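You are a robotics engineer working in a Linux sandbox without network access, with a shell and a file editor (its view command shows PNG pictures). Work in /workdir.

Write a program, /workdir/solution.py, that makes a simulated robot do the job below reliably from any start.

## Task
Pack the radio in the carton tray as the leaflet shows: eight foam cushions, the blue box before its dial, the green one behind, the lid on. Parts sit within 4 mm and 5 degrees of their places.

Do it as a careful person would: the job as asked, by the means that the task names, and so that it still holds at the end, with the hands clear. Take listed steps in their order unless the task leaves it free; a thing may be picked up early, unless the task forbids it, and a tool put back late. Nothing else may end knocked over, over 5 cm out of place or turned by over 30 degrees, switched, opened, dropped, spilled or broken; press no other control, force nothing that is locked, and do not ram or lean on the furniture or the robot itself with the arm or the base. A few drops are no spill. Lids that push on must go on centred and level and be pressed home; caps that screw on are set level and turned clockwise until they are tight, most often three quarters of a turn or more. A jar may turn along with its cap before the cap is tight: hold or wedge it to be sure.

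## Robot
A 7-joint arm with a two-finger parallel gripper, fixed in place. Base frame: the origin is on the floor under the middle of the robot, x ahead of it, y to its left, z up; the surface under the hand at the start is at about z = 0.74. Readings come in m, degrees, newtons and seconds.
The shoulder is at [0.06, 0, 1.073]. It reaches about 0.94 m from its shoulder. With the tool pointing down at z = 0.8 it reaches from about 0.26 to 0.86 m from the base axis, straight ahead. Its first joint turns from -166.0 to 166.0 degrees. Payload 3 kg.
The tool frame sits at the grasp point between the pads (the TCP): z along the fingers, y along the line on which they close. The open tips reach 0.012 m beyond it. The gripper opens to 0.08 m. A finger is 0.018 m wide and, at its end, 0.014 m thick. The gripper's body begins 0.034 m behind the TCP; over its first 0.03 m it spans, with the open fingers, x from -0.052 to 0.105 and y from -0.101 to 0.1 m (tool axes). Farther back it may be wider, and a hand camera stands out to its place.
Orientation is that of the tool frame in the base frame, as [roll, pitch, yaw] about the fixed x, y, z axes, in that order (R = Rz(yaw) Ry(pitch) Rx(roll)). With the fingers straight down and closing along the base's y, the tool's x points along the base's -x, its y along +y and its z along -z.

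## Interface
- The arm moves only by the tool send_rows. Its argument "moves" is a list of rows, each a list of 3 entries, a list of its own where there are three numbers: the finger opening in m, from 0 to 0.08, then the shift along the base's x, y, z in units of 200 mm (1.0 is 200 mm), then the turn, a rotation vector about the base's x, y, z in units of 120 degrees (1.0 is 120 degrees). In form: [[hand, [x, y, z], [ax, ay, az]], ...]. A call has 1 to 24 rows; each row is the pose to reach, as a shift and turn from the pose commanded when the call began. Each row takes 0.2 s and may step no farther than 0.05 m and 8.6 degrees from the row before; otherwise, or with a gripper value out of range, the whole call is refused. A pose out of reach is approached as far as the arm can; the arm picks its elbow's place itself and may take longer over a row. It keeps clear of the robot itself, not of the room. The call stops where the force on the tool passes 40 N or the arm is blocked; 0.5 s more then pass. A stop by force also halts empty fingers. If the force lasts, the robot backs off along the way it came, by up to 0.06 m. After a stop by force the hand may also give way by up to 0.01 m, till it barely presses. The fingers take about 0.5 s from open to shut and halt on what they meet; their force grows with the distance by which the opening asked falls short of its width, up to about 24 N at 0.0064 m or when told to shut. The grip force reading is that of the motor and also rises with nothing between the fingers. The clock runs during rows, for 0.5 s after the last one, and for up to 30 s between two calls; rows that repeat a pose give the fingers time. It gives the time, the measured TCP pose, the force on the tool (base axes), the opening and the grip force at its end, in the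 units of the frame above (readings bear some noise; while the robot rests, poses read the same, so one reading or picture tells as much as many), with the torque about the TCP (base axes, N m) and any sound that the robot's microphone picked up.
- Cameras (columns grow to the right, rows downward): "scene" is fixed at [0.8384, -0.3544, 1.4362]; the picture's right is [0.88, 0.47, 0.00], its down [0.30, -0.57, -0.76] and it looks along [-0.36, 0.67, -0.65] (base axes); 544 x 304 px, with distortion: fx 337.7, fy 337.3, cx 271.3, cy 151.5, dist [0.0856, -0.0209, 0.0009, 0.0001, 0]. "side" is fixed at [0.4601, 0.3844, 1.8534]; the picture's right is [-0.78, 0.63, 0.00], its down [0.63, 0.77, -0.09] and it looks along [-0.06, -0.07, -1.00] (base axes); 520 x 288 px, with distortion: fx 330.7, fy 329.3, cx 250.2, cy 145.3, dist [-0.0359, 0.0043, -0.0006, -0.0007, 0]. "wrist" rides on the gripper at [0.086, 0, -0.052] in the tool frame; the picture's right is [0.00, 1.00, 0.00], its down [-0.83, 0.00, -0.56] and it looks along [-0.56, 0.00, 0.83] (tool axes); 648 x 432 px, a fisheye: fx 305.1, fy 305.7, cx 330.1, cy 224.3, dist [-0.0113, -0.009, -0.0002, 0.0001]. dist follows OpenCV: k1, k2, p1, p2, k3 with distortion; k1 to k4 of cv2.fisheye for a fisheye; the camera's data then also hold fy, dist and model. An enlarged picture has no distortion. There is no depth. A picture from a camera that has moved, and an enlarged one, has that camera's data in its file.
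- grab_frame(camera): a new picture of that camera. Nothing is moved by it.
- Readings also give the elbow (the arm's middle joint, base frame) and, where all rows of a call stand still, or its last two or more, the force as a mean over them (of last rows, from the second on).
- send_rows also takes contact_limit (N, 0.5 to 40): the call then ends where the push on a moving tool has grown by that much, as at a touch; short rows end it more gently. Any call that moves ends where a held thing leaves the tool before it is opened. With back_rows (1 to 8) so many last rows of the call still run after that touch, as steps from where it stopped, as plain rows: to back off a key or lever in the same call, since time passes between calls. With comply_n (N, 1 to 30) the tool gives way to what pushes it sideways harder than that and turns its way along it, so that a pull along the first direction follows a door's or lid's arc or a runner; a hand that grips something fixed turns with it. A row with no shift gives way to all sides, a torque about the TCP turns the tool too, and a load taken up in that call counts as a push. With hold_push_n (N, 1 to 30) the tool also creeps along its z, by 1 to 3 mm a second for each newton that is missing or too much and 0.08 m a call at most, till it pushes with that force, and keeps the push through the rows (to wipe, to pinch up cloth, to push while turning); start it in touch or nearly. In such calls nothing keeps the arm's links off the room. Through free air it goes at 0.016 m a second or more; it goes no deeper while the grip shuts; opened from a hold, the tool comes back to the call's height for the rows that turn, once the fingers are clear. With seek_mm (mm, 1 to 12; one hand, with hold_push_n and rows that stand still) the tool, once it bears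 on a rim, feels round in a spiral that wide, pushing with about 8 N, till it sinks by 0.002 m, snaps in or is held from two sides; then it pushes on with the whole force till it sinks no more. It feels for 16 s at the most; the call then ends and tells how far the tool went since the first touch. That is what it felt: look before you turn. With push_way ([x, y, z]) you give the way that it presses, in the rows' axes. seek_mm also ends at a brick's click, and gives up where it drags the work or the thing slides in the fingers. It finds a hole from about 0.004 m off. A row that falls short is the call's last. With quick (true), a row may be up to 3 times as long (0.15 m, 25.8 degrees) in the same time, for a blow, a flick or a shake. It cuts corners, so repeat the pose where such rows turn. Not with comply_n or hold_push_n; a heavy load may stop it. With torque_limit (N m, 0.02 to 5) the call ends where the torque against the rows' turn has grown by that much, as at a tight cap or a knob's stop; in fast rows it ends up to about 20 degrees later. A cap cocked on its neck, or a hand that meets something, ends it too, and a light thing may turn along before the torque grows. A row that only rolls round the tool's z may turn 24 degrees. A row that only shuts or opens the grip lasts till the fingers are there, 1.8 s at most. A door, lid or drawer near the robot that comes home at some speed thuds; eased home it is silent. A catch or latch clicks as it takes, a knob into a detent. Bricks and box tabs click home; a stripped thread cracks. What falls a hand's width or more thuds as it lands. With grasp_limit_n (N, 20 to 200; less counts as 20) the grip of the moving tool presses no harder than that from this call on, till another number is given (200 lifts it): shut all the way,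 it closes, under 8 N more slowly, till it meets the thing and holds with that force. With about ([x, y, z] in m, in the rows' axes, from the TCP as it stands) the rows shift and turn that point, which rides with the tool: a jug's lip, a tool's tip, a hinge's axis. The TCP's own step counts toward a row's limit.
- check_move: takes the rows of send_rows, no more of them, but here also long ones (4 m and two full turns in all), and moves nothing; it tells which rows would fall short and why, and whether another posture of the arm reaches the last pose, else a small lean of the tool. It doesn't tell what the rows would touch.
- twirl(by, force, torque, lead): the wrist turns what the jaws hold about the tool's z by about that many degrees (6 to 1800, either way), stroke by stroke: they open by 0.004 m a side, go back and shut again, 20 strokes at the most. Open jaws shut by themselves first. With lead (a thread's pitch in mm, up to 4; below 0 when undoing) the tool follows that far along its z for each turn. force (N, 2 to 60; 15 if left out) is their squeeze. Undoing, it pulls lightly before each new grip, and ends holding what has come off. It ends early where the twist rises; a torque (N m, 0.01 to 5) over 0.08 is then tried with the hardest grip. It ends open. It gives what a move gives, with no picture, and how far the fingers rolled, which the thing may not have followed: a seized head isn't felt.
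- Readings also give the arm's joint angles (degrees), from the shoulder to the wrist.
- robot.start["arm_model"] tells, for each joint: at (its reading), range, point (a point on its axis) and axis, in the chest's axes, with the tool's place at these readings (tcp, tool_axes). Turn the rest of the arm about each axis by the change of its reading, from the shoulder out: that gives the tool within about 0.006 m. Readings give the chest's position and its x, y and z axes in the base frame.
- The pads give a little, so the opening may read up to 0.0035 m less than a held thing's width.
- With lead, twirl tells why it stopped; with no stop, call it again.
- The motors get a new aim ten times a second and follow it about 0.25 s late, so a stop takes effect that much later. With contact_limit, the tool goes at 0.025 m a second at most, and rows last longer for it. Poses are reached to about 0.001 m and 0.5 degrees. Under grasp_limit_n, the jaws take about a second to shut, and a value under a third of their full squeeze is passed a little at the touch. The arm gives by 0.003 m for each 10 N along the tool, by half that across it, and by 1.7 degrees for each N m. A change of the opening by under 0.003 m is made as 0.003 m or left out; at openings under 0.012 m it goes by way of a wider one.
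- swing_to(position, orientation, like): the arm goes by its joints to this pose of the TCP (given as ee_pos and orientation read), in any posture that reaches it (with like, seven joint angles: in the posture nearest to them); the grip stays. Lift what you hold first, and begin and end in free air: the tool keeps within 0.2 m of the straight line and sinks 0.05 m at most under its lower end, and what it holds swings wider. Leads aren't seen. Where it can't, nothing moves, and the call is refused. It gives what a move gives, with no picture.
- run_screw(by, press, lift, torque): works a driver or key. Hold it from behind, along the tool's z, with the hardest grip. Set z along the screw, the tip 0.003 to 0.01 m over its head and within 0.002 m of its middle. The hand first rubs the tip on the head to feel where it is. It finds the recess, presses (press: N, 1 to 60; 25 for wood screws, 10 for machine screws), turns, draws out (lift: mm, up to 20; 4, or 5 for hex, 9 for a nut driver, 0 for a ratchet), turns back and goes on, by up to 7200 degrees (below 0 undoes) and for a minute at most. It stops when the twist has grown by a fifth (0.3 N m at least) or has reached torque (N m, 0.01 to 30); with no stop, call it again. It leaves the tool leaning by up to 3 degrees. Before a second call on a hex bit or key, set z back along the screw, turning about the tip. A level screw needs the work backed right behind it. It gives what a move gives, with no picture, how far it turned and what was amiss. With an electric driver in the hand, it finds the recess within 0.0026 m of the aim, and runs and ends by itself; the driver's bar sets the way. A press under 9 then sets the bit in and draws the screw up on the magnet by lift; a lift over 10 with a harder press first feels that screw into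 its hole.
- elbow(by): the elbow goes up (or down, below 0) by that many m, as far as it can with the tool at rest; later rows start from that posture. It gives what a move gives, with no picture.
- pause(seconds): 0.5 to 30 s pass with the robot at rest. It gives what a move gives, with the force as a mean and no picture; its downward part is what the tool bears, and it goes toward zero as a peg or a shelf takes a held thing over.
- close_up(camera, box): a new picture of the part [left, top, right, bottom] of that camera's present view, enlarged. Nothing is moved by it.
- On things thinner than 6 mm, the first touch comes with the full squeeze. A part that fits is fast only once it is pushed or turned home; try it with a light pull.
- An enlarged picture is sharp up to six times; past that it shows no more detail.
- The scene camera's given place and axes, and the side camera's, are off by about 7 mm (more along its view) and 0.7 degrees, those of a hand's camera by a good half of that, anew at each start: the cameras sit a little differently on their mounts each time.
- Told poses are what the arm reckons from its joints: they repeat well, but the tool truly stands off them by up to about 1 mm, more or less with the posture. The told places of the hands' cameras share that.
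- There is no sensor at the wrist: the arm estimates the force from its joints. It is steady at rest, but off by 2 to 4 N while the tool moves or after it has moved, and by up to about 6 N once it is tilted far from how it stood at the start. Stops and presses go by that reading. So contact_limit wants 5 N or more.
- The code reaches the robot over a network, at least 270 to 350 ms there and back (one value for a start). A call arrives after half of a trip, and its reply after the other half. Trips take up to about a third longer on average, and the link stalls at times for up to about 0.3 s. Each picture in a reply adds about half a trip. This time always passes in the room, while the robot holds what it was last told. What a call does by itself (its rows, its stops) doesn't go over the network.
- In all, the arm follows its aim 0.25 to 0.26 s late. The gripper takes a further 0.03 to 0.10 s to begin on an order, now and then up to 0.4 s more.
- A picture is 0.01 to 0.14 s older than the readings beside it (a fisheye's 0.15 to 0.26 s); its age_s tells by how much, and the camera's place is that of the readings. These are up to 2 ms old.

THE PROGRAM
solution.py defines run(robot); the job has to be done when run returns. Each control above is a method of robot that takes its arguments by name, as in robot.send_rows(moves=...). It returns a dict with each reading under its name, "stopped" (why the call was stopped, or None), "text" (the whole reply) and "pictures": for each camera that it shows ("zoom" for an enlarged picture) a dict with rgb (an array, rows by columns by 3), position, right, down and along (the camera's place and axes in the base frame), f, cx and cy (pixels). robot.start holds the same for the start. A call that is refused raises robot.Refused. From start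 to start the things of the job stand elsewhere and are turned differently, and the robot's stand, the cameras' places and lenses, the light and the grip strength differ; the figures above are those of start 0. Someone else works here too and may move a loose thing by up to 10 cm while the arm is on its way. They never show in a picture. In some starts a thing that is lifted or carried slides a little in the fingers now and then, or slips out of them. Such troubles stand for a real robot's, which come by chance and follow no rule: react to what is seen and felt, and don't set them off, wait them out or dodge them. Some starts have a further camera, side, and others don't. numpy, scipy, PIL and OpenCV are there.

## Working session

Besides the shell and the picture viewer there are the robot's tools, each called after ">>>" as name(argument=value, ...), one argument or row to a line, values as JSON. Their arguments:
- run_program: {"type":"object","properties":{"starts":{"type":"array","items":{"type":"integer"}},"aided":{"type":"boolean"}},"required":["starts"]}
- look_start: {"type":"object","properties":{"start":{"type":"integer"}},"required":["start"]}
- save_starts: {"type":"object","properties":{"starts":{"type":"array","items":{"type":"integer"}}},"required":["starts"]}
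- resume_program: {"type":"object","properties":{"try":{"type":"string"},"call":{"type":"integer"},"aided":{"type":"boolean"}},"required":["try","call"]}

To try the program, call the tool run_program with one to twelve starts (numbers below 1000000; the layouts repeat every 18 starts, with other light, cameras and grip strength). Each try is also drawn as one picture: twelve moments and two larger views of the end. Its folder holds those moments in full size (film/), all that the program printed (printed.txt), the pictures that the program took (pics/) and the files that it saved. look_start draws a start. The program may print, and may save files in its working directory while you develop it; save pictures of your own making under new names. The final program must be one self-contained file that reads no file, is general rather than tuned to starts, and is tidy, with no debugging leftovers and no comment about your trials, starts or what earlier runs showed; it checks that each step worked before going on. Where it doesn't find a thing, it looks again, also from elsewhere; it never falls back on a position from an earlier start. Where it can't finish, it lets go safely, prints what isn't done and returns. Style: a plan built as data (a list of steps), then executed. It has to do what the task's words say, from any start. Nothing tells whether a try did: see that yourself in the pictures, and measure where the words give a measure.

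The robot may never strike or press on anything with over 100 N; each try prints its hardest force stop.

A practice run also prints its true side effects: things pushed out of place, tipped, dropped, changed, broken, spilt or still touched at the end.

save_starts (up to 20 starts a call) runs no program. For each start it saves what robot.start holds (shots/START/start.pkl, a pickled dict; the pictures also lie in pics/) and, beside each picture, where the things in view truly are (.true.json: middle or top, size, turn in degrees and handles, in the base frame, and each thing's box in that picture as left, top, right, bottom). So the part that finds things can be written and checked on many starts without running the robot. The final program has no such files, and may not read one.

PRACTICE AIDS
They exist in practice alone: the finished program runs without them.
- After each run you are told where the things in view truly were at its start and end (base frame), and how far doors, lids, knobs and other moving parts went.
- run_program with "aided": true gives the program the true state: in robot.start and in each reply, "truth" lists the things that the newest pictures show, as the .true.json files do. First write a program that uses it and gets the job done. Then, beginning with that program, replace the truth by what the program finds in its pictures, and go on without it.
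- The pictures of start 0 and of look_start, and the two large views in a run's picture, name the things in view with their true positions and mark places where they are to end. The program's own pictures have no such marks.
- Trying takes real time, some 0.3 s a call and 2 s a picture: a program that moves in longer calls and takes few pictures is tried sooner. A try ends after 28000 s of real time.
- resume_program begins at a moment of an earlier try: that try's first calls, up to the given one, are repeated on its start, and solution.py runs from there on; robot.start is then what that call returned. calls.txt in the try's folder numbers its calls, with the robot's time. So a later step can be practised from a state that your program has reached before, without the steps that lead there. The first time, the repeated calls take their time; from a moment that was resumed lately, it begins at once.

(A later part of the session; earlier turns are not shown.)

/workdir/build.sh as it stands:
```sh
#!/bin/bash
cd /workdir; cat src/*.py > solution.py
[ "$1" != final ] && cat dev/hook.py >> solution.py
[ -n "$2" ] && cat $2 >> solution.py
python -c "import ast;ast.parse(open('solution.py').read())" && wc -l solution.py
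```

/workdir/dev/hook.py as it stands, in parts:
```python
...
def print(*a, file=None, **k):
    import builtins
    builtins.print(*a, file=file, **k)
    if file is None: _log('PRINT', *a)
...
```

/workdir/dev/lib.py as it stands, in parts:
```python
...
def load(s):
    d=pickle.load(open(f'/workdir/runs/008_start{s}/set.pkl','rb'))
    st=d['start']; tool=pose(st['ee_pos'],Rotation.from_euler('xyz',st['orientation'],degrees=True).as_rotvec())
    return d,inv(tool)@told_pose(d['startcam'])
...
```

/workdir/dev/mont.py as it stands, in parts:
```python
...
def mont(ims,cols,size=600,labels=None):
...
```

>>> run_program(
  starts=[1200,1201,1202,1203,1204,1205,1206,1207,1208,1209,1210,1211],
)

```text
start 1200: the program ran to its end; ended at 769 s after 345 calls; force stops 0; side effects: none; picture: runs/066_start1200/film.png
truly, at the start (base frame, m): shallow carton tray middle [0.493, 0.34, 0.757], turned -48.0 degrees; foam cushion cap middle [0.128, 0.546, 0.777], turned -59.0 degrees; foam cushion cap middle [0.176, 0.468, 0.777], turned 31.0 degrees; foam cushion cap middle [0.224, 0.389, 0.777], turned 121.0 degrees; foam cushion cap middle [0.31, 0.441, 0.777], turned -149.0 degrees; foam cushion cap middle [0.262, 0.52, 0.777], turned 163.0 degrees; foam cushion cap middle [0.214, 0.598, 0.777], turned -103.0 degrees; foam cushion cap middle [0.347, 0.572, 0.777], turned -11.0 degrees; foam cushion cap middle [0.395, 0.493, 0.777], turned 76.0 degrees; red table radio middle [0.601, 0.068, 0.802], turned -55.0 degrees; blue lead box middle [0.668, -0.029, 0.811], turned 35.0 degrees; green aerial box middle [0.693, -0.066, 0.811], turned 35.0 degrees; carton lid with a handle middle [0.771, 0.139, 0.773], turned -55.0 degrees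; board for the radio middle [0.715, 0.088, 0.755], turned -55.0 degrees
truly, at the end (base frame, m): shallow carton tray middle [0.492, 0.339, 0.757], turned -47.0 degrees; foam cushion cap middle [0.507, 0.256, 0.772], turned 43.0 degrees; foam cushion cap middle [0.409, 0.359, 0.772], turned -47.0 degrees; foam cushion cap middle [0.476, 0.422, 0.772], turned -137.0 degrees; foam cushion cap middle [0.574, 0.319, 0.772], turned 133.0 degrees; foam cushion cap middle [0.412, 0.359, 0.842], turned -13.0 degrees; foam cushion cap middle [0.508, 0.257, 0.842], turned 101.0 degrees; foam cushion cap middle [0.478, 0.422, 0.842], turned -102.0 degrees; foam cushion cap middle [0.574, 0.319, 0.842], turned -174.0 degrees; red table radio middle [0.493, 0.339, 0.815], turned 133.0 degrees; blue lead box middle [0.538, 0.383, 0.804], turned 133.0 degrees; green aerial box middle [0.444, 0.294, 0.804], turned 133.0 degrees; carton lid with a handle middle [0.492, 0.34, 0.872], turned 133.0 degrees; board for foam cushions middle [0.279, 0.53, 0.744], turned -59.0 degrees; leaflet for the packed radio middle [0.703, 0.534, 0.873], turned -45.0 degrees

start 1201: the program ran to its end; ended at 940 s after 401 calls; force stops 0; side effects: none; picture: runs/066_start1201/film.png
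truly, at the start (base frame, m): shallow carton tray middle [0.537, 0.369, 0.757], turned 61.0 degrees; foam cushion cap middle [0.102, 0.6, 0.777], turned -43.0 degrees; foam cushion cap middle [0.17, 0.538, 0.777], turned 47.0 degrees; foam cushion cap middle [0.237, 0.475, 0.777], turned 137.0 degrees; foam cushion cap middle [0.305, 0.548, 0.777], turned -133.0 degrees; foam cushion cap middle [0.238, 0.611, 0.777], turned 179.0 degrees; foam cushion cap middle [0.17, 0.674, 0.777], turned -87.0 degrees; foam cushion cap middle [0.306, 0.684, 0.777], turned 5.0 degrees; foam cushion cap middle [0.373, 0.622, 0.777], turned 91.0 degrees; red table radio middle [0.593, 0.109, 0.802], turned 125.0 degrees; blue lead box middle [0.695, 0.009, 0.811], turned 44.0 degrees; green aerial box middle [0.725, -0.023, 0.811], turned 44.0 degrees; carton lid with a handle middle [0.769, 0.191, 0.773], turned -46.0 degrees; board for the radio middle [0.722, 0.132, 0.755], turned -46.0 degrees
truly, at the end (base frame, m): shallow carton tray middle [0.539, 0.373, 0.757], turned 62.0 degrees; foam cushion cap middle [0.466, 0.332, 0.772], turned -28.0 degrees; foam cushion cap middle [0.531, 0.457, 0.772], turned -118.0 degrees; foam cushion cap middle [0.613, 0.415, 0.772], turned 152.0 degrees; foam cushion cap middle [0.546, 0.289, 0.772], turned 62.0 degrees; foam cushion cap middle [0.467, 0.333, 0.842], turned 15.0 degrees; foam cushion cap middle [0.614, 0.414, 0.842], turned -169.0 degrees; foam cushion cap middle [0.547, 0.29, 0.842], turned 110.0 degrees; foam cushion cap middle [0.533, 0.457, 0.842], turned -76.0 degrees; red table radio middle [0.54, 0.373, 0.815], turned -118.0 degrees; blue lead box middle [0.482, 0.405, 0.804], turned 62.0 degrees; green aerial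 box middle [0.596, 0.342, 0.804], turned 62.0 degrees; carton lid with a handle middle [0.539, 0.372, 0.872], turned 61.0 degrees; board for the radio middle [0.722, 0.132, 0.755], turned -46.0 degrees; leaflet for the packed radio middle [0.714, 0.571, 0.873], turned -47.0 degrees

start 1202: the program ran to its end; ended at 851 s after 364 calls; force stops 0; side effects: none; picture: runs/066_start1202/film.png
truly, at the start (base frame, m): shallow carton tray middle [0.512, 0.435, 0.757], turned 136.0 degrees; foam cushion cap middle [0.089, 0.585, 0.777], turned -38.0 degrees; foam cushion cap middle [0.161, 0.528, 0.777], turned 52.0 degrees; foam cushion cap middle [0.234, 0.472, 0.777], turned 142.0 degrees; foam cushion cap middle [0.296, 0.55, 0.777], turned -128.0 degrees; foam cushion cap middle [0.223, 0.607, 0.777], turned -176.0 degrees; foam cushion cap middle [0.15, 0.664, 0.777], turned -82.0 degrees; foam cushion cap middle [0.284, 0.686, 0.777], turned 10.0 degrees; foam cushion cap middle [0.357, 0.629, 0.777], turned 96.0 degrees; red table radio middle [0.571, 0.156, 0.802], turned -50.0 degrees; blue lead box middle [0.647, 0.065, 0.811], turned 40.0 degrees; green aerial box middle [0.676, 0.032, 0.811], turned 40.0 degrees; carton lid with a handle middle [0.734, 0.243, 0.773], turned -50.0 degrees; board for foam cushions middle [0.235, 0.623, 0.744], turned -38.0 degrees
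truly, at the end (base frame, m): shallow carton tray middle [0.512, 0.436, 0.757], turned 138.0 degrees; foam cushion cap middle [0.534, 0.354, 0.772], turned 48.0 degrees; foam cushion cap middle [0.429, 0.45, 0.772], turned -42.0 degrees; foam cushion cap middle [0.491, 0.518, 0.772], turned -132.0 degrees; foam cushion cap middle [0.596, 0.422, 0.772], turned 138.0 degrees; foam cushion cap middle [0.431, 0.45, 0.842], turned 7.0 degrees; foam cushion cap middle [0.535, 0.355, 0.842], turned 96.0 degrees; foam cushion cap middle [0.493, 0.517, 0.842], turned -93.0 degrees; foam cushion cap middle [0.596, 0.422, 0.842], turned -180.0 degrees; red table radio middle [0.514, 0.436, 0.815], turned 138.0 degrees; blue lead box middle [0.555, 0.483, 0.804], turned 138.0 degrees; green aerial box middle [0.469, 0.388, 0.804], turned 137.0 degrees; carton lid with a handle middle [0.513, 0.435, 0.872], turned 138.0 degrees; board for foam cushions middle [0.235, 0.623, 0.744], turned -38.0 degrees; leaflet for the packed radio middle [0.691, 0.611, 0.873], turned -48.0 degrees; board for the radio middle [0.683, 0.187, 0.755], turned -50.0 degrees

start 1203: the program ran to its end; ended at 852 s after 369 calls; force stops 0; side effects: none; picture: runs/066_start1203/film.png
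truly, at the start (base frame, m): shallow carton tray middle [0.718, 0.01, 0.757], turned -72.0 degrees; foam cushion cap middle [0.599, 0.414, 0.777], turned -89.0 degrees; foam cushion cap middle [0.601, 0.322, 0.777], turned 1.0 degrees; foam cushion cap middle [0.602, 0.23, 0.777], turned 91.0 degrees; foam cushion cap middle [0.702, 0.231, 0.777], turned -179.0 degrees; foam cushion cap middle [0.701, 0.323, 0.777], turned 133.0 degrees; foam cushion cap middle [0.699, 0.415, 0.777], turned -133.0 degrees; foam cushion cap middle [0.801, 0.325, 0.777], turned -41.0 degrees; foam cushion cap middle [0.802, 0.233, 0.777], turned 45.0 degrees; red table radio middle [0.613, -0.24, 0.802], turned 66.0 degrees; blue lead box middle [0.607, -0.414, 0.811], turned -2.0 degrees; green aerial box middle [0.605, -0.458, 0.811], turned -2.0 degrees; carton lid with a handle middle [0.789, -0.34, 0.773], turned -92.0 degrees; board for the radio middle [0.714, -0.348, 0.755], turned -92.0 degrees
truly, at the end (base frame, m): shallow carton tray middle [0.719, 0.009, 0.757], turned -71.0 degrees; foam cushion cap middle [0.698, -0.073, 0.772], turned 19.0 degrees; foam cushion cap middle [0.653, 0.061, 0.772], turned -71.0 degrees; foam cushion cap middle [0.74, 0.091, 0.772], turned -161.0 degrees; foam cushion cap middle [0.785, -0.044, 0.772], turned 109.0 degrees; foam cushion cap middle [0.7, -0.073, 0.842], turned 69.0 degrees; foam cushion cap middle [0.74, 0.089, 0.842], turned -121.0 degrees; foam cushion cap middle [0.786, -0.043, 0.842], turned 155.0 degrees; foam cushion cap middle [0.654, 0.06, 0.842], turned -26.0 degrees; red table radio middle [0.72, 0.008, 0.815], turned -71.0 degrees; blue lead box middle [0.658, -0.013, 0.804], turned -71.0 degrees; green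 aerial box middle [0.78, 0.03, 0.804], turned -71.0 degrees; carton lid with a handle middle [0.719, 0.009, 0.872], turned -71.0 degrees; board for the radio middle [0.714, -0.348, 0.755], turned -92.0 degrees; leaflet for the packed radio middle [1.015, -0.116, 0.873], turned -89.0 degrees

start 1204: the program ran to its end; ended at 956 s after 397 calls; force stops 0; side effects: none; picture: runs/066_start1204/film.png
truly, at the start (base frame, m): shallow carton tray middle [0.633, 0.4, 0.757], turned -44.0 degrees; foam cushion cap middle [0.286, 0.572, 0.777], turned -51.0 degrees; foam cushion cap middle [0.344, 0.5, 0.777], turned 39.0 degrees; foam cushion cap middle [0.402, 0.429, 0.777], turned 129.0 degrees; foam cushion cap middle [0.479, 0.492, 0.777], turned -141.0 degrees; foam cushion cap middle [0.421, 0.564, 0.777], turned 171.0 degrees; foam cushion cap middle [0.363, 0.635, 0.777], turned -95.0 degrees; foam cushion cap middle [0.499, 0.627, 0.777], turned -3.0 degrees; foam cushion cap middle [0.557, 0.555, 0.777], turned 83.0 degrees; red table radio middle [0.706, 0.138, 0.802], turned -27.0 degrees; blue lead box middle [0.827, 0.042, 0.811], turned 45.0 degrees; green aerial box middle [0.858, 0.011, 0.811], turned 45.0 degrees; carton lid with a handle middle [0.898, 0.226, 0.773], turned -45.0 degrees
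truly, at the end (base frame, m): shallow carton tray middle [0.633, 0.399, 0.757], turned -43.0 degrees; foam cushion cap middle [0.653, 0.317, 0.772], turned 47.0 degrees; foam cushion cap middle [0.55, 0.415, 0.772], turned -43.0 degrees; foam cushion cap middle [0.613, 0.481, 0.772], turned -134.0 degrees; foam cushion cap middle [0.716, 0.383, 0.772], turned 137.0 degrees; foam cushion cap middle [0.552, 0.415, 0.842], turned 5.0 degrees; foam cushion cap middle [0.654, 0.318, 0.842], turned 98.0 degrees; foam cushion cap middle [0.615, 0.48, 0.842], turned -95.0 degrees; foam cushion cap middle [0.716, 0.383, 0.842], turned -177.0 degrees; red table radio middle [0.634, 0.399, 0.815], turned 136.0 degrees; blue lead box middle [0.677, 0.445, 0.804], turned 136.0 degrees; green aerial box middle [0.588, 0.353, 0.804], turned 136.0 degrees; carton lid with a handle middle [0.633, 0.399, 0.872], turned 136.0 degrees; board for the radio middle [0.852, 0.166, 0.755], turned -45.0 degrees; leaflet for the packed radio middle [0.845, 0.607, 0.873], turned -44.0 degrees; board for foam cushions middle [0.437, 0.576, 0.744], turned -51.0 degrees

start 1205: the program ran to its end; ended at 831 s after 348 calls; force stops 0; side effects: none; picture: runs/066_start1205/film.png
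truly, at the start (base frame, m): shallow carton tray middle [0.521, 0.489, 0.757], turned -9.0 degrees; foam cushion cap middle [0.106, 0.692, 0.777], turned -53.0 degrees; foam cushion cap middle [0.161, 0.618, 0.777], turned 37.0 degrees; foam cushion cap middle [0.216, 0.545, 0.777], turned 127.0 degrees; foam cushion cap middle [0.296, 0.605, 0.777], turned -143.0 degrees; foam cushion cap middle [0.241, 0.678, 0.777], turned 169.0 degrees; foam cushion cap middle [0.186, 0.752, 0.777], turned -97.0 degrees; foam cushion cap middle [0.321, 0.738, 0.777], turned -5.0 degrees; foam cushion cap middle [0.376, 0.665, 0.777], turned 81.0 degrees; red table radio middle [0.588, 0.209, 0.802], turned -53.0 degrees; blue lead box middle [0.659, 0.114, 0.811], turned 37.0 degrees; green aerial box middle [0.685, 0.079, 0.811], turned 37.0 degrees; carton lid with a handle middle [0.755, 0.285, 0.773], turned -53.0 degrees; board for the radio middle [0.701, 0.233, 0.755], turned -53.0 degrees
truly, at the end (base frame, m): shallow carton tray middle [0.52, 0.489, 0.757], turned -8.0 degrees; foam cushion cap middle [0.584, 0.434, 0.772], turned 82.0 degrees; foam cushion cap middle [0.444, 0.453, 0.772], turned -8.0 degrees; foam cushion cap middle [0.457, 0.544, 0.772], turned -98.0 degrees; foam cushion cap middle [0.597, 0.526, 0.772], turned 172.0 degrees; foam cushion cap middle [0.445, 0.455, 0.842], turned 27.0 degrees; foam cushion cap middle [0.585, 0.436, 0.842], turned 141.0 degrees; foam cushion cap middle [0.458, 0.545, 0.842], turned -63.0 degrees; foam cushion cap middle [0.598, 0.526, 0.842], turned -137.0 degrees; red table radio middle [0.521, 0.49, 0.815], turned 172.0 degrees; blue lead box middle [0.53, 0.553, 0.804], turned -8.0 degrees; green aerial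 box middle [0.511, 0.426, 0.804], turned -8.0 degrees; carton lid with a handle middle [0.521, 0.49, 0.872], turned 172.0 degrees; board for the radio middle [0.701, 0.233, 0.755], turned -53.0 degrees; leaflet for the packed radio middle [0.716, 0.665, 0.873], turned -44.0 degrees

start 1206: the program ran to its end; ended at 823 s after 349 calls; force stops 0; side effects: none; picture: runs/066_start1206/film.png
truly, at the start (base frame, m): shallow carton tray middle [0.51, 0.381, 0.757], turned 83.0 degrees; foam cushion cap middle [0.125, 0.545, 0.777], turned -43.0 degrees; foam cushion cap middle [0.192, 0.483, 0.777], turned 47.0 degrees; foam cushion cap middle [0.26, 0.421, 0.777], turned 137.0 degrees; foam cushion cap middle [0.328, 0.494, 0.777], turned -133.0 degrees; foam cushion cap middle [0.26, 0.556, 0.777], turned 179.0 degrees; foam cushion cap middle [0.193, 0.619, 0.777], turned -87.0 degrees; foam cushion cap middle [0.328, 0.63, 0.777], turned 5.0 degrees; foam cushion cap middle [0.396, 0.567, 0.777], turned 91.0 degrees; red table radio middle [0.565, 0.143, 0.802], turned 37.0 degrees; blue lead box middle [0.682, 0.042, 0.811], turned 44.0 degrees; green aerial box middle [0.712, 0.01, 0.811], turned 44.0 degrees; carton lid with a handle middle [0.757, 0.224, 0.773], turned -46.0 degrees
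truly, at the end (base frame, m): shallow carton tray middle [0.507, 0.378, 0.757], turned 83.0 degrees; foam cushion cap middle [0.453, 0.313, 0.772], turned -7.0 degrees; foam cushion cap middle [0.47, 0.454, 0.772], turned -97.0 degrees; foam cushion cap middle [0.562, 0.443, 0.772], turned 173.0 degrees; foam cushion cap middle [0.544, 0.302, 0.772], turned 83.0 degrees; foam cushion cap middle [0.471, 0.453, 0.842], turned -52.0 degrees; foam cushion cap middle [0.455, 0.313, 0.842], turned 39.0 degrees; foam cushion cap middle [0.561, 0.442, 0.842], turned -147.0 degrees; foam cushion cap middle [0.545, 0.302, 0.842], turned 128.0 degrees; red table radio middle [0.508, 0.378, 0.815], turned 83.0 degrees; blue lead box middle [0.571, 0.369, 0.804], turned 83.0 degrees; green aerial box middle [0.443, 0.385, 0.804], turned 83.0 degrees; carton lid with a handle middle [0.507, 0.376, 0.872], turned 83.0 degrees; board for the radio middle [0.71, 0.165, 0.755], turned -46.0 degrees; leaflet for the packed radio middle [0.694, 0.586, 0.873], turned -46.0 degrees

start 1207: the program ran to its end; ended at 798 s after 349 calls; force stops 0; side effects: none; picture: runs/066_start1207/film.png
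truly, at the start (base frame, m): shallow carton tray middle [0.516, 0.423, 0.757], turned -25.0 degrees; foam cushion cap middle [0.172, 0.629, 0.777], turned -44.0 degrees; foam cushion cap middle [0.238, 0.565, 0.777], turned 46.0 degrees; foam cushion cap middle [0.305, 0.501, 0.777], turned 136.0 degrees; foam cushion cap middle [0.374, 0.573, 0.777], turned -134.0 degrees; foam cushion cap middle [0.308, 0.637, 0.777], turned 178.0 degrees; foam cushion cap middle [0.241, 0.701, 0.777], turned -88.0 degrees; foam cushion cap middle [0.377, 0.709, 0.777], turned 4.0 degrees; foam cushion cap middle [0.443, 0.645, 0.777], turned 90.0 degrees; red table radio middle [0.623, 0.172, 0.802], turned -7.0 degrees; blue lead box middle [0.715, 0.074, 0.811], turned 40.0 degrees; green aerial box middle [0.743, 0.041, 0.811], turned 40.0 degrees; carton lid with a handle middle [0.802, 0.251, 0.773], turned -50.0 degrees; board for foam cushions middle [0.322, 0.651, 0.744], turned -44.0 degrees
truly, at the end (base frame, m): shallow carton tray middle [0.515, 0.425, 0.757], turned -25.0 degrees; foam cushion cap middle [0.56, 0.354, 0.772], turned 65.0 degrees; foam cushion cap middle [0.432, 0.413, 0.772], turned -25.0 degrees; foam cushion cap middle [0.47, 0.496, 0.772], turned -115.0 degrees; foam cushion cap middle [0.598, 0.436, 0.772], turned 155.0 degrees; foam cushion cap middle [0.56, 0.354, 0.842], turned 112.0 degrees; foam cushion cap middle [0.472, 0.496, 0.842], turned -73.0 degrees; foam cushion cap middle [0.599, 0.436, 0.842], turned -161.0 degrees; foam cushion cap middle [0.433, 0.414, 0.842], turned 19.0 degrees; red table radio middle [0.516, 0.425, 0.815], turned -25.0 degrees; blue lead box middle [0.487, 0.368, 0.804], turned -25.0 degrees; green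 aerial box middle [0.541, 0.483, 0.804], turned -25.0 degrees; carton lid with a handle middle [0.516, 0.424, 0.872], turned -25.0 degrees; board for the radio middle [0.751, 0.195, 0.755], turned -50.0 degrees; leaflet for the packed radio middle [0.739, 0.64, 0.873], turned -45.0 degrees

start 1208: the program ran to its end; ended at 1371 s after 605 calls; force stops 0; side effects: none; picture: runs/066_start1208/film.png
truly, at the start (base frame, m): shallow carton tray middle [0.655, 0.389, 0.757], turned -29.0 degrees; foam cushion cap middle [0.236, 0.566, 0.777], turned -48.0 degrees; foam cushion cap middle [0.298, 0.498, 0.777], turned 42.0 degrees; foam cushion cap middle [0.36, 0.43, 0.777], turned 132.0 degrees; foam cushion cap middle [0.434, 0.497, 0.777], turned -138.0 degrees; foam cushion cap middle [0.372, 0.565, 0.777], turned 174.0 degrees; foam cushion cap middle [0.31, 0.633, 0.777], turned -92.0 degrees; foam cushion cap middle [0.445, 0.633, 0.777], turned 0.0 degrees; foam cushion cap middle [0.507, 0.565, 0.777], turned 87.0 degrees; red table radio middle [0.693, 0.085, 0.802], turned -11.0 degrees; blue lead box middle [0.794, -0.016, 0.811], turned 43.0 degrees; green aerial box middle [0.824, -0.049, 0.811], turned 43.0 degrees; carton lid with a handle middle [0.873, 0.164, 0.773], turned -47.0 degrees
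truly, at the end (base frame, m): shallow carton tray middle [0.655, 0.389, 0.757], turned -26.0 degrees; foam cushion cap middle [0.699, 0.317, 0.772], turned 64.0 degrees; foam cushion cap middle [0.571, 0.38, 0.772], turned -26.0 degrees; foam cushion cap middle [0.612, 0.462, 0.772], turned -116.0 degrees; foam cushion cap middle [0.739, 0.399, 0.772], turned 154.0 degrees; foam cushion cap middle [0.739, 0.4, 0.842], turned -165.0 degrees; foam cushion cap middle [0.614, 0.462, 0.842], turned -75.0 degrees; foam cushion cap middle [0.574, 0.38, 0.842], turned 25.0 degrees; foam cushion cap middle [0.7, 0.317, 0.842], turned 63.0 degrees; red table radio middle [0.656, 0.39, 0.815], turned -26.0 degrees; blue lead box middle [0.627, 0.33, 0.804], turned -27.0 degrees; green aerial box middle [0.683, 0.447, 0.804], turned -26.0 degrees; carton lid with a handle middle [0.655, 0.389, 0.872], turned -26.0 degrees; board for the radio middle [0.824, 0.106, 0.755], turned -47.0 degrees; leaflet for the packed radio middle [0.814, 0.564, 0.873], turned -44.0 degrees

start 1209: the program ran to its end; ended at 966 s after 400 calls; force stops 0; side effects: none; picture: runs/066_start1209/film.png
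truly, at the start (base frame, m): shallow carton tray middle [0.475, 0.514, 0.757], turned -111.0 degrees; foam cushion cap middle [0.078, 0.685, 0.777], turned -50.0 degrees; foam cushion cap middle [0.138, 0.615, 0.777], turned 40.0 degrees; foam cushion cap middle [0.198, 0.545, 0.777], turned 130.0 degrees; foam cushion cap middle [0.274, 0.61, 0.777], turned -140.0 degrees; foam cushion cap middle [0.214, 0.68, 0.777], turned 172.0 degrees; foam cushion cap middle [0.154, 0.75, 0.777], turned -94.0 degrees; foam cushion cap middle [0.29, 0.745, 0.777], turned -2.0 degrees; foam cushion cap middle [0.35, 0.675, 0.777], turned 85.0 degrees; red table radio middle [0.582, 0.209, 0.802], turned 106.0 degrees; blue lead box middle [0.686, 0.113, 0.811], turned 45.0 degrees; green aerial box middle [0.717, 0.082, 0.811], turned 45.0 degrees; carton lid with a handle middle [0.757, 0.297, 0.773], turned -45.0 degrees; board for foam cushions middle [0.229, 0.693, 0.744], turned -50.0 degrees
truly, at the end (base frame, m): shallow carton tray middle [0.474, 0.515, 0.757], turned -110.0 degrees; foam cushion cap middle [0.406, 0.464, 0.772], turned -20.0 degrees; foam cushion cap middle [0.456, 0.597, 0.772], turned -110.0 degrees; foam cushion cap middle [0.542, 0.565, 0.772], turned 160.0 degrees; foam cushion cap middle [0.492, 0.432, 0.772], turned 70.0 degrees; foam cushion cap middle [0.457, 0.597, 0.842], turned -85.0 degrees; foam cushion cap middle [0.408, 0.465, 0.842], turned 32.0 degrees; foam cushion cap middle [0.542, 0.566, 0.842], turned -159.0 degrees; foam cushion cap middle [0.493, 0.434, 0.842], turned 126.0 degrees; red table radio middle [0.475, 0.515, 0.815], turned 70.0 degrees; blue lead box middle [0.534, 0.491, 0.804], turned 70.0 degrees; green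 aerial box middle [0.413, 0.537, 0.804], turned 69.0 degrees; carton lid with a handle middle [0.474, 0.515, 0.872], turned 69.0 degrees; board for the radio middle [0.711, 0.237, 0.755], turned -45.0 degrees; leaflet for the packed radio middle [0.671, 0.692, 0.873], turned -46.0 degrees

start 1210: the program ran to its end; ended at 975 s after 400 calls; force stops 0; side effects: none; picture: runs/066_start1210/film.png
truly, at the start (base frame, m): shallow carton tray middle [0.579, 0.498, 0.757], turned -44.0 degrees; foam cushion cap middle [0.188, 0.628, 0.777], turned -41.0 degrees; foam cushion cap middle [0.257, 0.568, 0.777], turned 49.0 degrees; foam cushion cap middle [0.326, 0.507, 0.777], turned 139.0 degrees; foam cushion cap middle [0.392, 0.582, 0.777], turned -131.0 degrees; foam cushion cap middle [0.323, 0.643, 0.777], turned -179.0 degrees; foam cushion cap middle [0.254, 0.703, 0.777], turned -85.0 degrees; foam cushion cap middle [0.389, 0.718, 0.777], turned 7.0 degrees; foam cushion cap middle [0.458, 0.657, 0.777], turned 93.0 degrees; red table radio middle [0.681, 0.18, 0.802], turned 132.0 degrees; blue lead box middle [0.76, 0.109, 0.811], turned 47.0 degrees; green aerial box middle [0.792, 0.079, 0.811], turned 47.0 degrees; carton lid with a handle middle [0.859, 0.262, 0.773], turned -26.0 degrees; board for foam cushions middle [0.336, 0.658, 0.744], turned -41.0 degrees
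truly, at the end (base frame, m): shallow carton tray middle [0.581, 0.5, 0.757], turned -44.0 degrees; foam cushion cap middle [0.6, 0.418, 0.772], turned 46.0 degrees; foam cushion cap middle [0.498, 0.516, 0.772], turned -44.0 degrees; foam cushion cap middle [0.561, 0.582, 0.772], turned -134.0 degrees; foam cushion cap middle [0.663, 0.484, 0.772], turned 136.0 degrees; foam cushion cap middle [0.601, 0.418, 0.842], turned 91.0 degrees; foam cushion cap middle [0.562, 0.581, 0.842], turned -90.0 degrees; foam cushion cap middle [0.663, 0.483, 0.842], turned 177.0 degrees; foam cushion cap middle [0.499, 0.516, 0.842], turned 5.0 degrees; red table radio middle [0.581, 0.499, 0.815], turned -44.0 degrees; blue lead box middle [0.535, 0.453, 0.804], turned 136.0 degrees; green aerial box middle [0.624, 0.546, 0.804], turned 136.0 degrees; carton lid with a handle middle [0.58, 0.499, 0.872], turned 136.0 degrees; board for foam cushions middle [0.336, 0.658, 0.744], turned -41.0 degrees; leaflet for the packed radio middle [0.741, 0.691, 0.873], turned -45.0 degrees

start 1211: the program ran to its end; ended at 955 s after 409 calls; force stops 0; side effects: none; picture: runs/066_start1211/film.png
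truly, at the start (base frame, m): shallow carton tray middle [0.569, 0.313, 0.757], turned -24.0 degrees; foam cushion cap middle [0.176, 0.44, 0.777], turned -35.0 degrees; foam cushion cap middle [0.251, 0.387, 0.777], turned 55.0 degrees; foam cushion cap middle [0.326, 0.334, 0.777], turned 145.0 degrees; foam cushion cap middle [0.384, 0.416, 0.777], turned -125.0 degrees; foam cushion cap middle [0.308, 0.469, 0.777], turned -173.0 degrees; foam cushion cap middle [0.233, 0.522, 0.777], turned -79.0 degrees; foam cushion cap middle [0.366, 0.55, 0.777], turned 13.0 degrees; foam cushion cap middle [0.441, 0.498, 0.777], turned 99.0 degrees; red table radio middle [0.6, 0.021, 0.802], turned -45.0 degrees; blue lead box middle [0.684, -0.062, 0.811], turned 45.0 degrees; green aerial box middle [0.715, -0.093, 0.811], turned 45.0 degrees; carton lid with a handle middle [0.754, 0.122, 0.773], turned -45.0 degrees; board for the radio middle [0.708, 0.062, 0.755], turned -45.0 degrees
truly, at the end (base frame, m): shallow carton tray middle [0.57, 0.312, 0.757], turned -25.0 degrees; foam cushion cap middle [0.615, 0.241, 0.772], turned 65.0 degrees; foam cushion cap middle [0.486, 0.3, 0.772], turned -25.0 degrees; foam cushion cap middle [0.525, 0.383, 0.772], turned -115.0 degrees; foam cushion cap middle [0.654, 0.324, 0.772], turned 155.0 degrees; foam cushion cap middle [0.616, 0.241, 0.842], turned 119.0 degrees; foam cushion cap middle [0.527, 0.383, 0.842], turned -74.0 degrees; foam cushion cap middle [0.655, 0.323, 0.842], turned -163.0 degrees; foam cushion cap middle [0.489, 0.301, 0.842], turned 22.0 degrees; red table radio middle [0.571, 0.312, 0.815], turned -25.0 degrees; blue lead box middle [0.542, 0.254, 0.804], turned -25.0 degrees; green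 aerial box middle [0.598, 0.369, 0.804], turned -25.0 degrees; carton lid with a handle middle [0.571, 0.311, 0.872], turned -25.0 degrees; board for the radio middle [0.708, 0.062, 0.755], turned -45.0 degrees; leaflet for the packed radio middle [0.74, 0.5, 0.873], turned -44.0 degrees
```

```bash
cd /workdir; cmp solution.py runs/066_start1211/solution.py && echo same; cat runs/066*/printed.txt; cat > /tmp/ends.py <<'E'
import numpy as np
# tray, lows, highs, radio, blue, green, lid : x y yaw
D={
1200:[(492,339,-47),[(507,256,43),(409,359,-47),(476,422,-137),(574,319,133)],[(412,359),(508,257),(478,422),(574,319)],(493,339,133),(538,383,133),(444,294,133),(492,340,133)],
1201:[(539,373,62),[(466,332,-28),(531,457,-118),(613,415,152),(546,289,62)],[(467,333),(614,414),(547,290),(533,457)],(540,373,-118),(482,405,62),(596,342,62),(539,372,61)],
1202:[(512,436,138),[(534,354,48),(429,450,-42),(491,518,-132),(596,422,138)],[(431,450),(535,355),(493,517),(596,422)],(514,436,138),(555,483,138),(469,388,137),(513,435,138)],
1203:[(719,9,-71),[(698,-73,19),(653,61,-71),(740,91,-161),(785,-44,109)],[(700,-73),(740,89),(786,-43),(654,60)],(720,8,-71),(658,-13,-71),(780,30,-71),(719,9,-71)],
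1204:[(633,399,-43),[(653,317,47),(550,415,-43),(613,481,-134),(716,383,137)],[(552,415),(654,318),(615,480),(716,383)],(634,399,136),(677,445,136),(588,353,136),(633,399,136)],
1205:[(520,489,-8),[(584,434,82),(444,453,-8),(457,544,-98),(597,526,172)],[(445,455),(585,436),(458,545),(598,526)],(521,490,172),(530,553,-8),(511,426,-8),(521,490,172)],
1206:[(507,378,83),[(453,313,-7),(470,454,-97),(562,443,173),(544,302,83)],[(471,453),(455,313),(561,442),(545,302)],(508,378,83),(571,369,83),(443,385,83),(507,376,83)],
1207:[(515,425,-25),[(560,354,65),(432,413,-25),(470,496,-115),(598,436,155)],[(560,354),(472,496),(599,436),(433,414)],(516,425,-25),(487,368,-25),(541,483,-25),(516,424,-25)],
1208:[(655,389,-26),[(699,317,64),(571,380,-26),(612,462,-116),(739,399,154)],[(739,400),(614,462),(574,380),(700,317)],(656,390,-26),(627,330,-27),(683,447,-26),(655,389,-26)],
1209:[(474,515,-110),[(406,464,-20),(456,597,-110),(542,565,160),(492,432,70)],[(457,597),(408,465),(542,566),(493,434)],(475,515,70),(534,491,70),(413,537,69),(474,515,69)],
1210:[(581,500,-44),[(600,418,46),(498,516,-44),(561,582,-134),(663,484,136)],[(601,418),(562,581),(663,483),(499,516)],(581,499,-44),(535,453,136),(624,546,136),(580,499,136)],
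1211:[(570,312,-25),[(615,241,65),(486,300,-25),(525,383,-115),(654,324,155)],[(616,241),(527,383),(655,323),(489,301)],(571,312,-25),(542,254,-25),(598,369,-25),(571,311,-25)]}
for k,(t,lo,hi,r,b,g,l) in D.items():
    def loc(p,f):
        a=np.radians(f[2]); return np.array([[np.cos(a),np.sin(a)],[-np.sin(a),np.cos(a)]])@(np.array(p[:2])-f[:2])
    e=lambda p,goal: np.linalg.norm(abs(loc(p,t))-goal)
    yaw=max(abs((p[2]-t[2]+45)%90-45) for p in [*lo,r,b,g,l])
    print(k,'low %.1f high %.1f radio %.1f blue %.1f green %.1f lid %.1f yaw %d'%(max(e(p,(71,46)) for p in lo),max(e(p,(71,46)) for p in hi),e(r,(0,0)),e(b,(0,65)),e(g,(0,65)),e(l,(0,0)),yaw),'blue at dial:',loc(b,r)[1]<0)
E
python /tmp/ends.py; ls runs/066_start1208 runs/066_start1208/pics | head -20; ls runs/066_start1208/pics | wc -l; head -5 runs/066_start1208/calls.txt; grep -c -i "left the tool" runs/066*/calls.txt
```

```text
same
1200 low 1.3 high 2.1 radio 1.0 blue 1.6 green 0.8 lid 1.0 yaw 0 blue at dial: True
1201 low 1.0 high 2.2 radio 1.0 blue 1.5 green 0.6 lid 1.0 yaw 1 blue at dial: True
1202 low 1.0 high 3.1 radio 2.0 blue 1.4 green 0.6 lid 1.4 yaw 1 blue at dial: True
1203 low 1.0 high 2.2 radio 1.4 blue 1.0 green 0.5 lid 0.0 yaw 0 blue at dial: True
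1204 low 1.3 high 2.8 radio 1.0 blue 1.6 green 1.7 lid 0.0 yaw 1 blue at dial: True
1205 low 1.4 high 2.7 radio 1.4 blue 1.0 green 1.4 lid 1.4 yaw 0 blue at dial: True
1206 low 0.7 high 2.3 radio 1.0 blue 1.2 green 1.1 lid 2.0 yaw 0 blue at dial: True
1207 low 1.0 high 2.0 radio 1.0 blue 2.0 green 1.7 lid 1.4 yaw 0 blue at dial: True
1208 low 1.2 high 3.2 radio 1.4 blue 0.8 green 0.6 lid 0.0 yaw 1 blue at dial: True
1209 low 1.1 high 2.0 radio 1.0 blue 2.1 green 0.2 lid 0.0 yaw 1 blue at dial: True
1210 low 1.1 high 1.4 radio 1.0 blue 0.9 green 2.3 lid 1.4 yaw 0 blue at dial: True
1211 low 0.7 high 2.9 radio 1.0 blue 1.1 green 2.0 lid 1.4 yaw 0 blue at dial: True
runs/066_start1208:
calls.txt
film
film.png
pics
printed.txt
solution.py

runs/066_start1208/pics:
000_scene.json
000_scene.png
000_side.json
000_side.png
000_wrist.json
000_wrist.png
003_wrist.json
003_wrist.png
006_wrist.json
006_wrist.png
008_wrist.json
328
1 1.3 s send_rows
2 3.3 s swing_to
3 3.6 s grab_frame
4 5.9 s swing_to
5 6.3 s grab_frame
runs/066_start1200/calls.txt:0
runs/066_start1201/calls.txt:0
runs/066_start1202/calls.txt:0
runs/066_start1203/calls.txt:0
runs/066_start1204/calls.txt:0
runs/066_start1205/calls.txt:0
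runs/066_start1206/calls.txt:0
runs/066_start1207/calls.txt:0
runs/066_start1208/calls.txt:0
runs/066_start1209/calls.txt:0
runs/066_start1210/calls.txt:0
runs/066_start1211/calls.txt:0
```

View /workdir/runs/066_start1208/film.png

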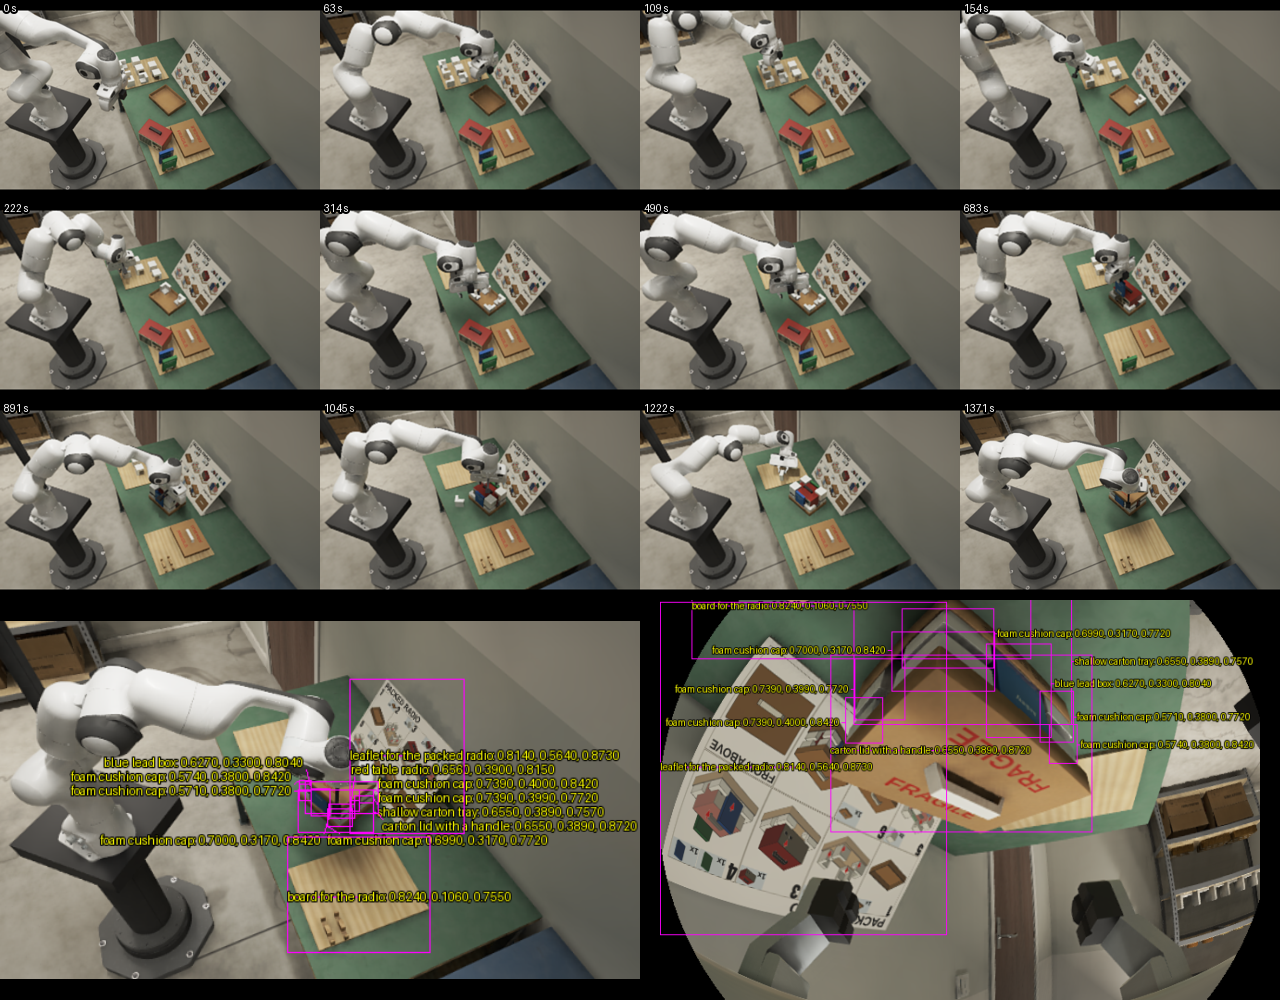

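```bash
cd /workdir; python - <<'E'
import json,glob,numpy as np,os
T={1200:(492,339),1201:(539,373),1202:(512,436),1203:(719,9),1204:(633,399),1205:(520,489),1206:(507,378),1207:(515,425),1208:(655,389),1209:(474,515),1210:(581,500),1211:(570,312)}
for k,t in T.items():
    out=[]
    for f in sorted(glob.glob(f'runs/066_start{k}/pics/*_wrist.json')):
        j=json.load(open(f)); n=int(os.path.basename(f)[:3])
        p=np.array(j['position']); d=np.cos(np.radians(8))*np.array(j['along'])-np.sin(np.radians(8))*np.array(j['down'])
        g=(p+0.38*d)*1000
        if abs(g[2]-750)<3 and n>25: out.append(f'S{n}({g[0]:.0f},{g[1]:.0f})')
        elif np.hypot(*(g[:2]-t))<16 and 752<g[2]<840 and n>25: out.append(f'P{n}')
    print(k,len(glob.glob(f'runs/066_start{k}/pics/*_wrist.json')),' '.join(out))
E
sed -n 1,40p dev/mont.py
```

```text
1200 92 S386(494,422)
1201 107 P43 P46 S160(619,103) S162(597,135) S446(617,398) S449(511,454)
1202 96 P40 P43 S409(508,518) S411(589,467)
1203 100 S40(718,9) S43(718,10) S64(717,10) S66(718,12) S179(637,-229) S181(622,-266) S411(793,-26) S414(755,84)
1204 104 S42(631,399) S45(631,402) S441(715,400) S444(632,481)
1205 92 P44 P47 S161(616,205) S164(597,238) S391(599,517) S394(471,558)
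1206 92 P43 P46 S161(595,135) S163(573,166) S394(458,441)
1207 92 P43 P46 S391(593,453) S394(486,502)
1208 162 S529(635,497) S533(759,434) S535(829,299) S542(573,380) S544(572,379) S546(573,380) S658(735,416) S661(631,468)
1209 114 P43 S46(476,516) S159(598,232) S161(608,193) S291(292,743) S293(290,746) S296(291,744) P405 P407 S410(755,297) S412(756,296) S414(757,296) S445(549,549) S448(440,591)
1210 112 S319(390,719) S321(390,720) S323(389,720) S447(579,585) S450(663,502)
1211 113 P43 P46 S126(251,387) S129(253,389) S131(252,389) S191(637,20) S193(611,47) S452(654,313) S456(545,391)
import cv2,numpy as np
def mont(ims,cols,size=600,labels=None):
    out=[]
    for i,im in enumerate(ims):
        s=size/max(im.shape[:2]); im=cv2.resize(im,None,fx=s,fy=s,interpolation=cv2.INTER_AREA if s<1 else cv2.INTER_CUBIC)
        out.append(im)
    H=max(i.shape[0] for i in out); W=max(i.shape[1] for i in out)
    o=[]
    for i,im in enumerate(out):
        c=np.zeros((H,W,3),np.uint8); c[:im.shape[0],:im.shape[1]]=im
        if labels: cv2.putText(c,str(labels[i]),(4,18),0,0.6,(0,255,255),2)
        o.append(c)
    while len(o)%cols: o.append(np.zeros((H,W,3),np.uint8))
    return np.vstack([np.hstack(o[i:i+cols]) for i in range(0,len(o),cols)])
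```

```bash
cd /workdir; cat > /tmp/pm.py <<'E'
import sys,glob,os,cv2
sys.path.insert(0,'/workdir/dev')
from mont import mont
run,a,b,out=sys.argv[1],int(sys.argv[2]),int(sys.argv[3]),sys.argv[4]
fs=[f for f in sorted(glob.glob(f'/workdir/runs/{run}/pics/*_wrist.png')) if a<=int(os.path.basename(f)[:3])<=b]
cv2.imwrite(out,mont([cv2.imread(f) for f in fs],int(sys.argv[5]) if len(sys.argv)>5 else 6,int(sys.argv[6]) if len(sys.argv)>6 else 260,[os.path.basename(f)[:3] for f in fs])); print(len(fs))
E
python /tmp/pm.py 066_start1208 118 255 v/a.png 7 230; python /tmp/pm.py 066_start1208 440 625 v/b.png 7 230
```

```text
32
45
```

View /workdir/v/a.png

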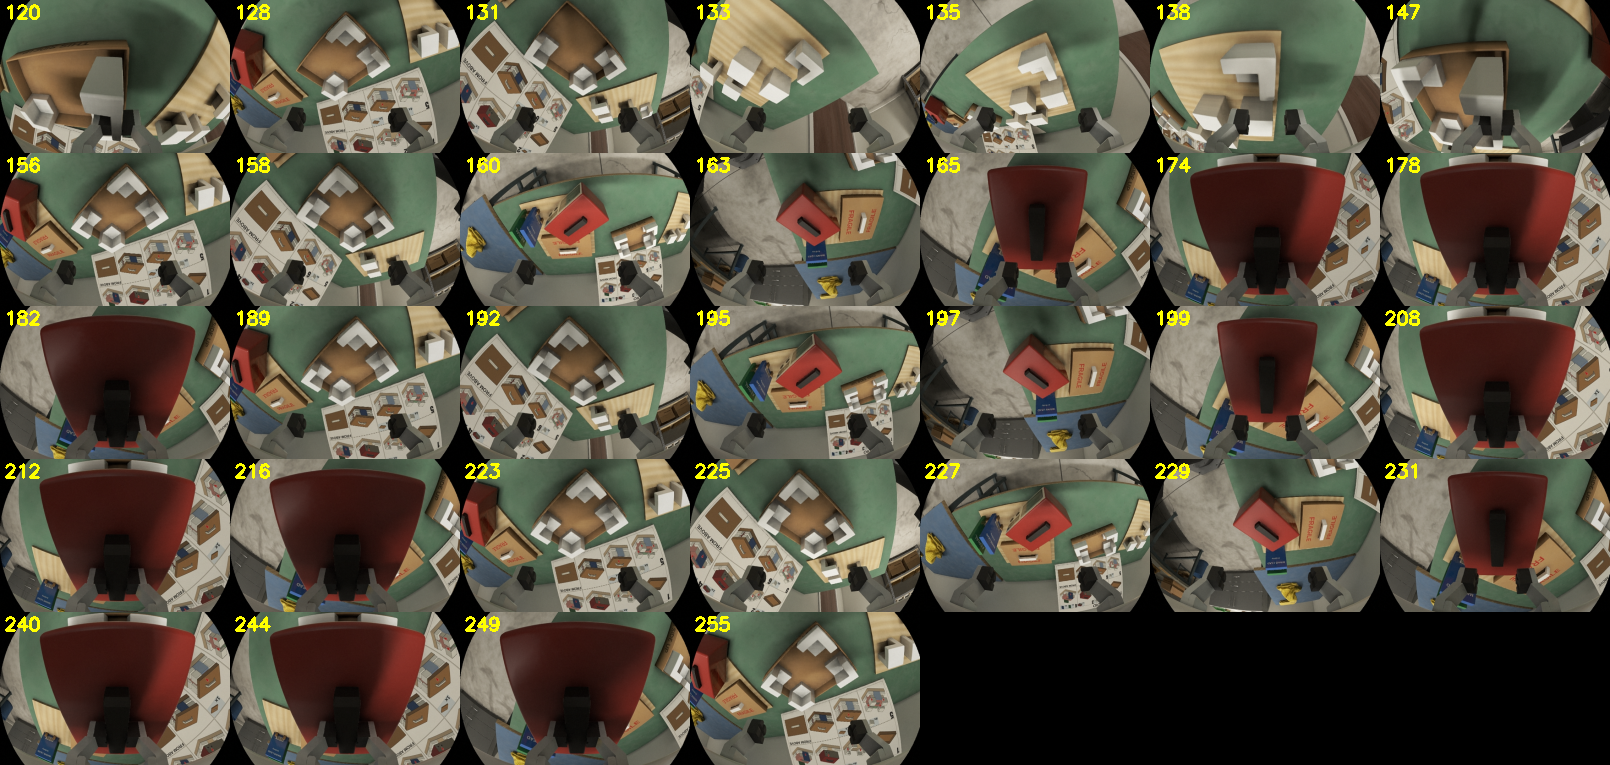

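View /workdir/v/b.png

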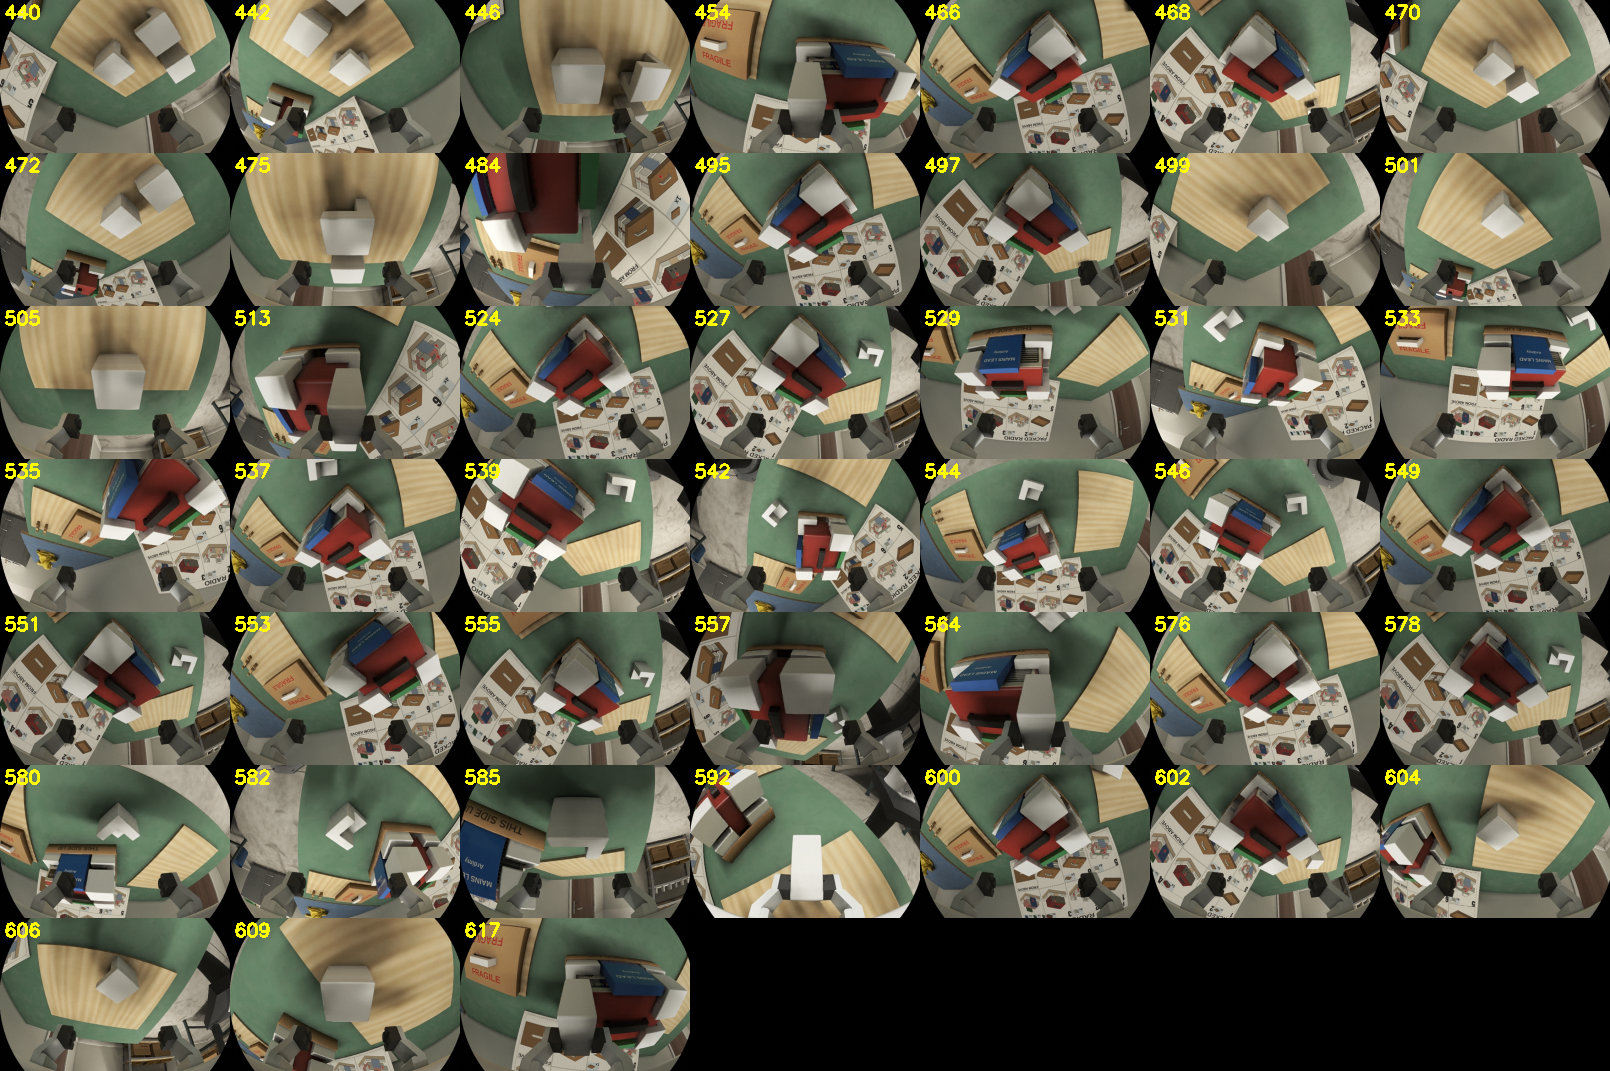

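```bash
cd /workdir; cp solution.py solution_v7_final.py; cp -r src src_v7; ./build.sh dev; python /tmp/pm.py 066_start1208 495 527 v/a.png 4 400; sed -n '505,528p' runs/066_start1208/calls.txt | tr '\n' ';'
```

```text
1668 solution.py
8
505 1124.9 s send_rows;506 1127.7 s send_rows;507 1129.5 s send_rows;508 1131.2 s send_rows;509 1135.5 s send_rows;510 1137.7 s send_rows;511 1138.0 s grab_frame;512 1139.8 s send_rows;513 1142.6 s send_rows;514 1144.6 s send_rows;515 1150.5 s send_rows;516 1152.3 s send_rows;517 1155.9 s send_rows;518 1159.1 s send_rows;519 1160.2 s send_rows;520 1161.8 s send_rows;521 1165.1 s send_rows;522 1165.4 s grab_frame;523 1170.3 s send_rows;524 1170.6 s grab_frame;525 1176.0 s send_rows;526 1176.3 s grab_frame;527 1181.2 s send_rows;528 1181.5 s grab_frame;
```

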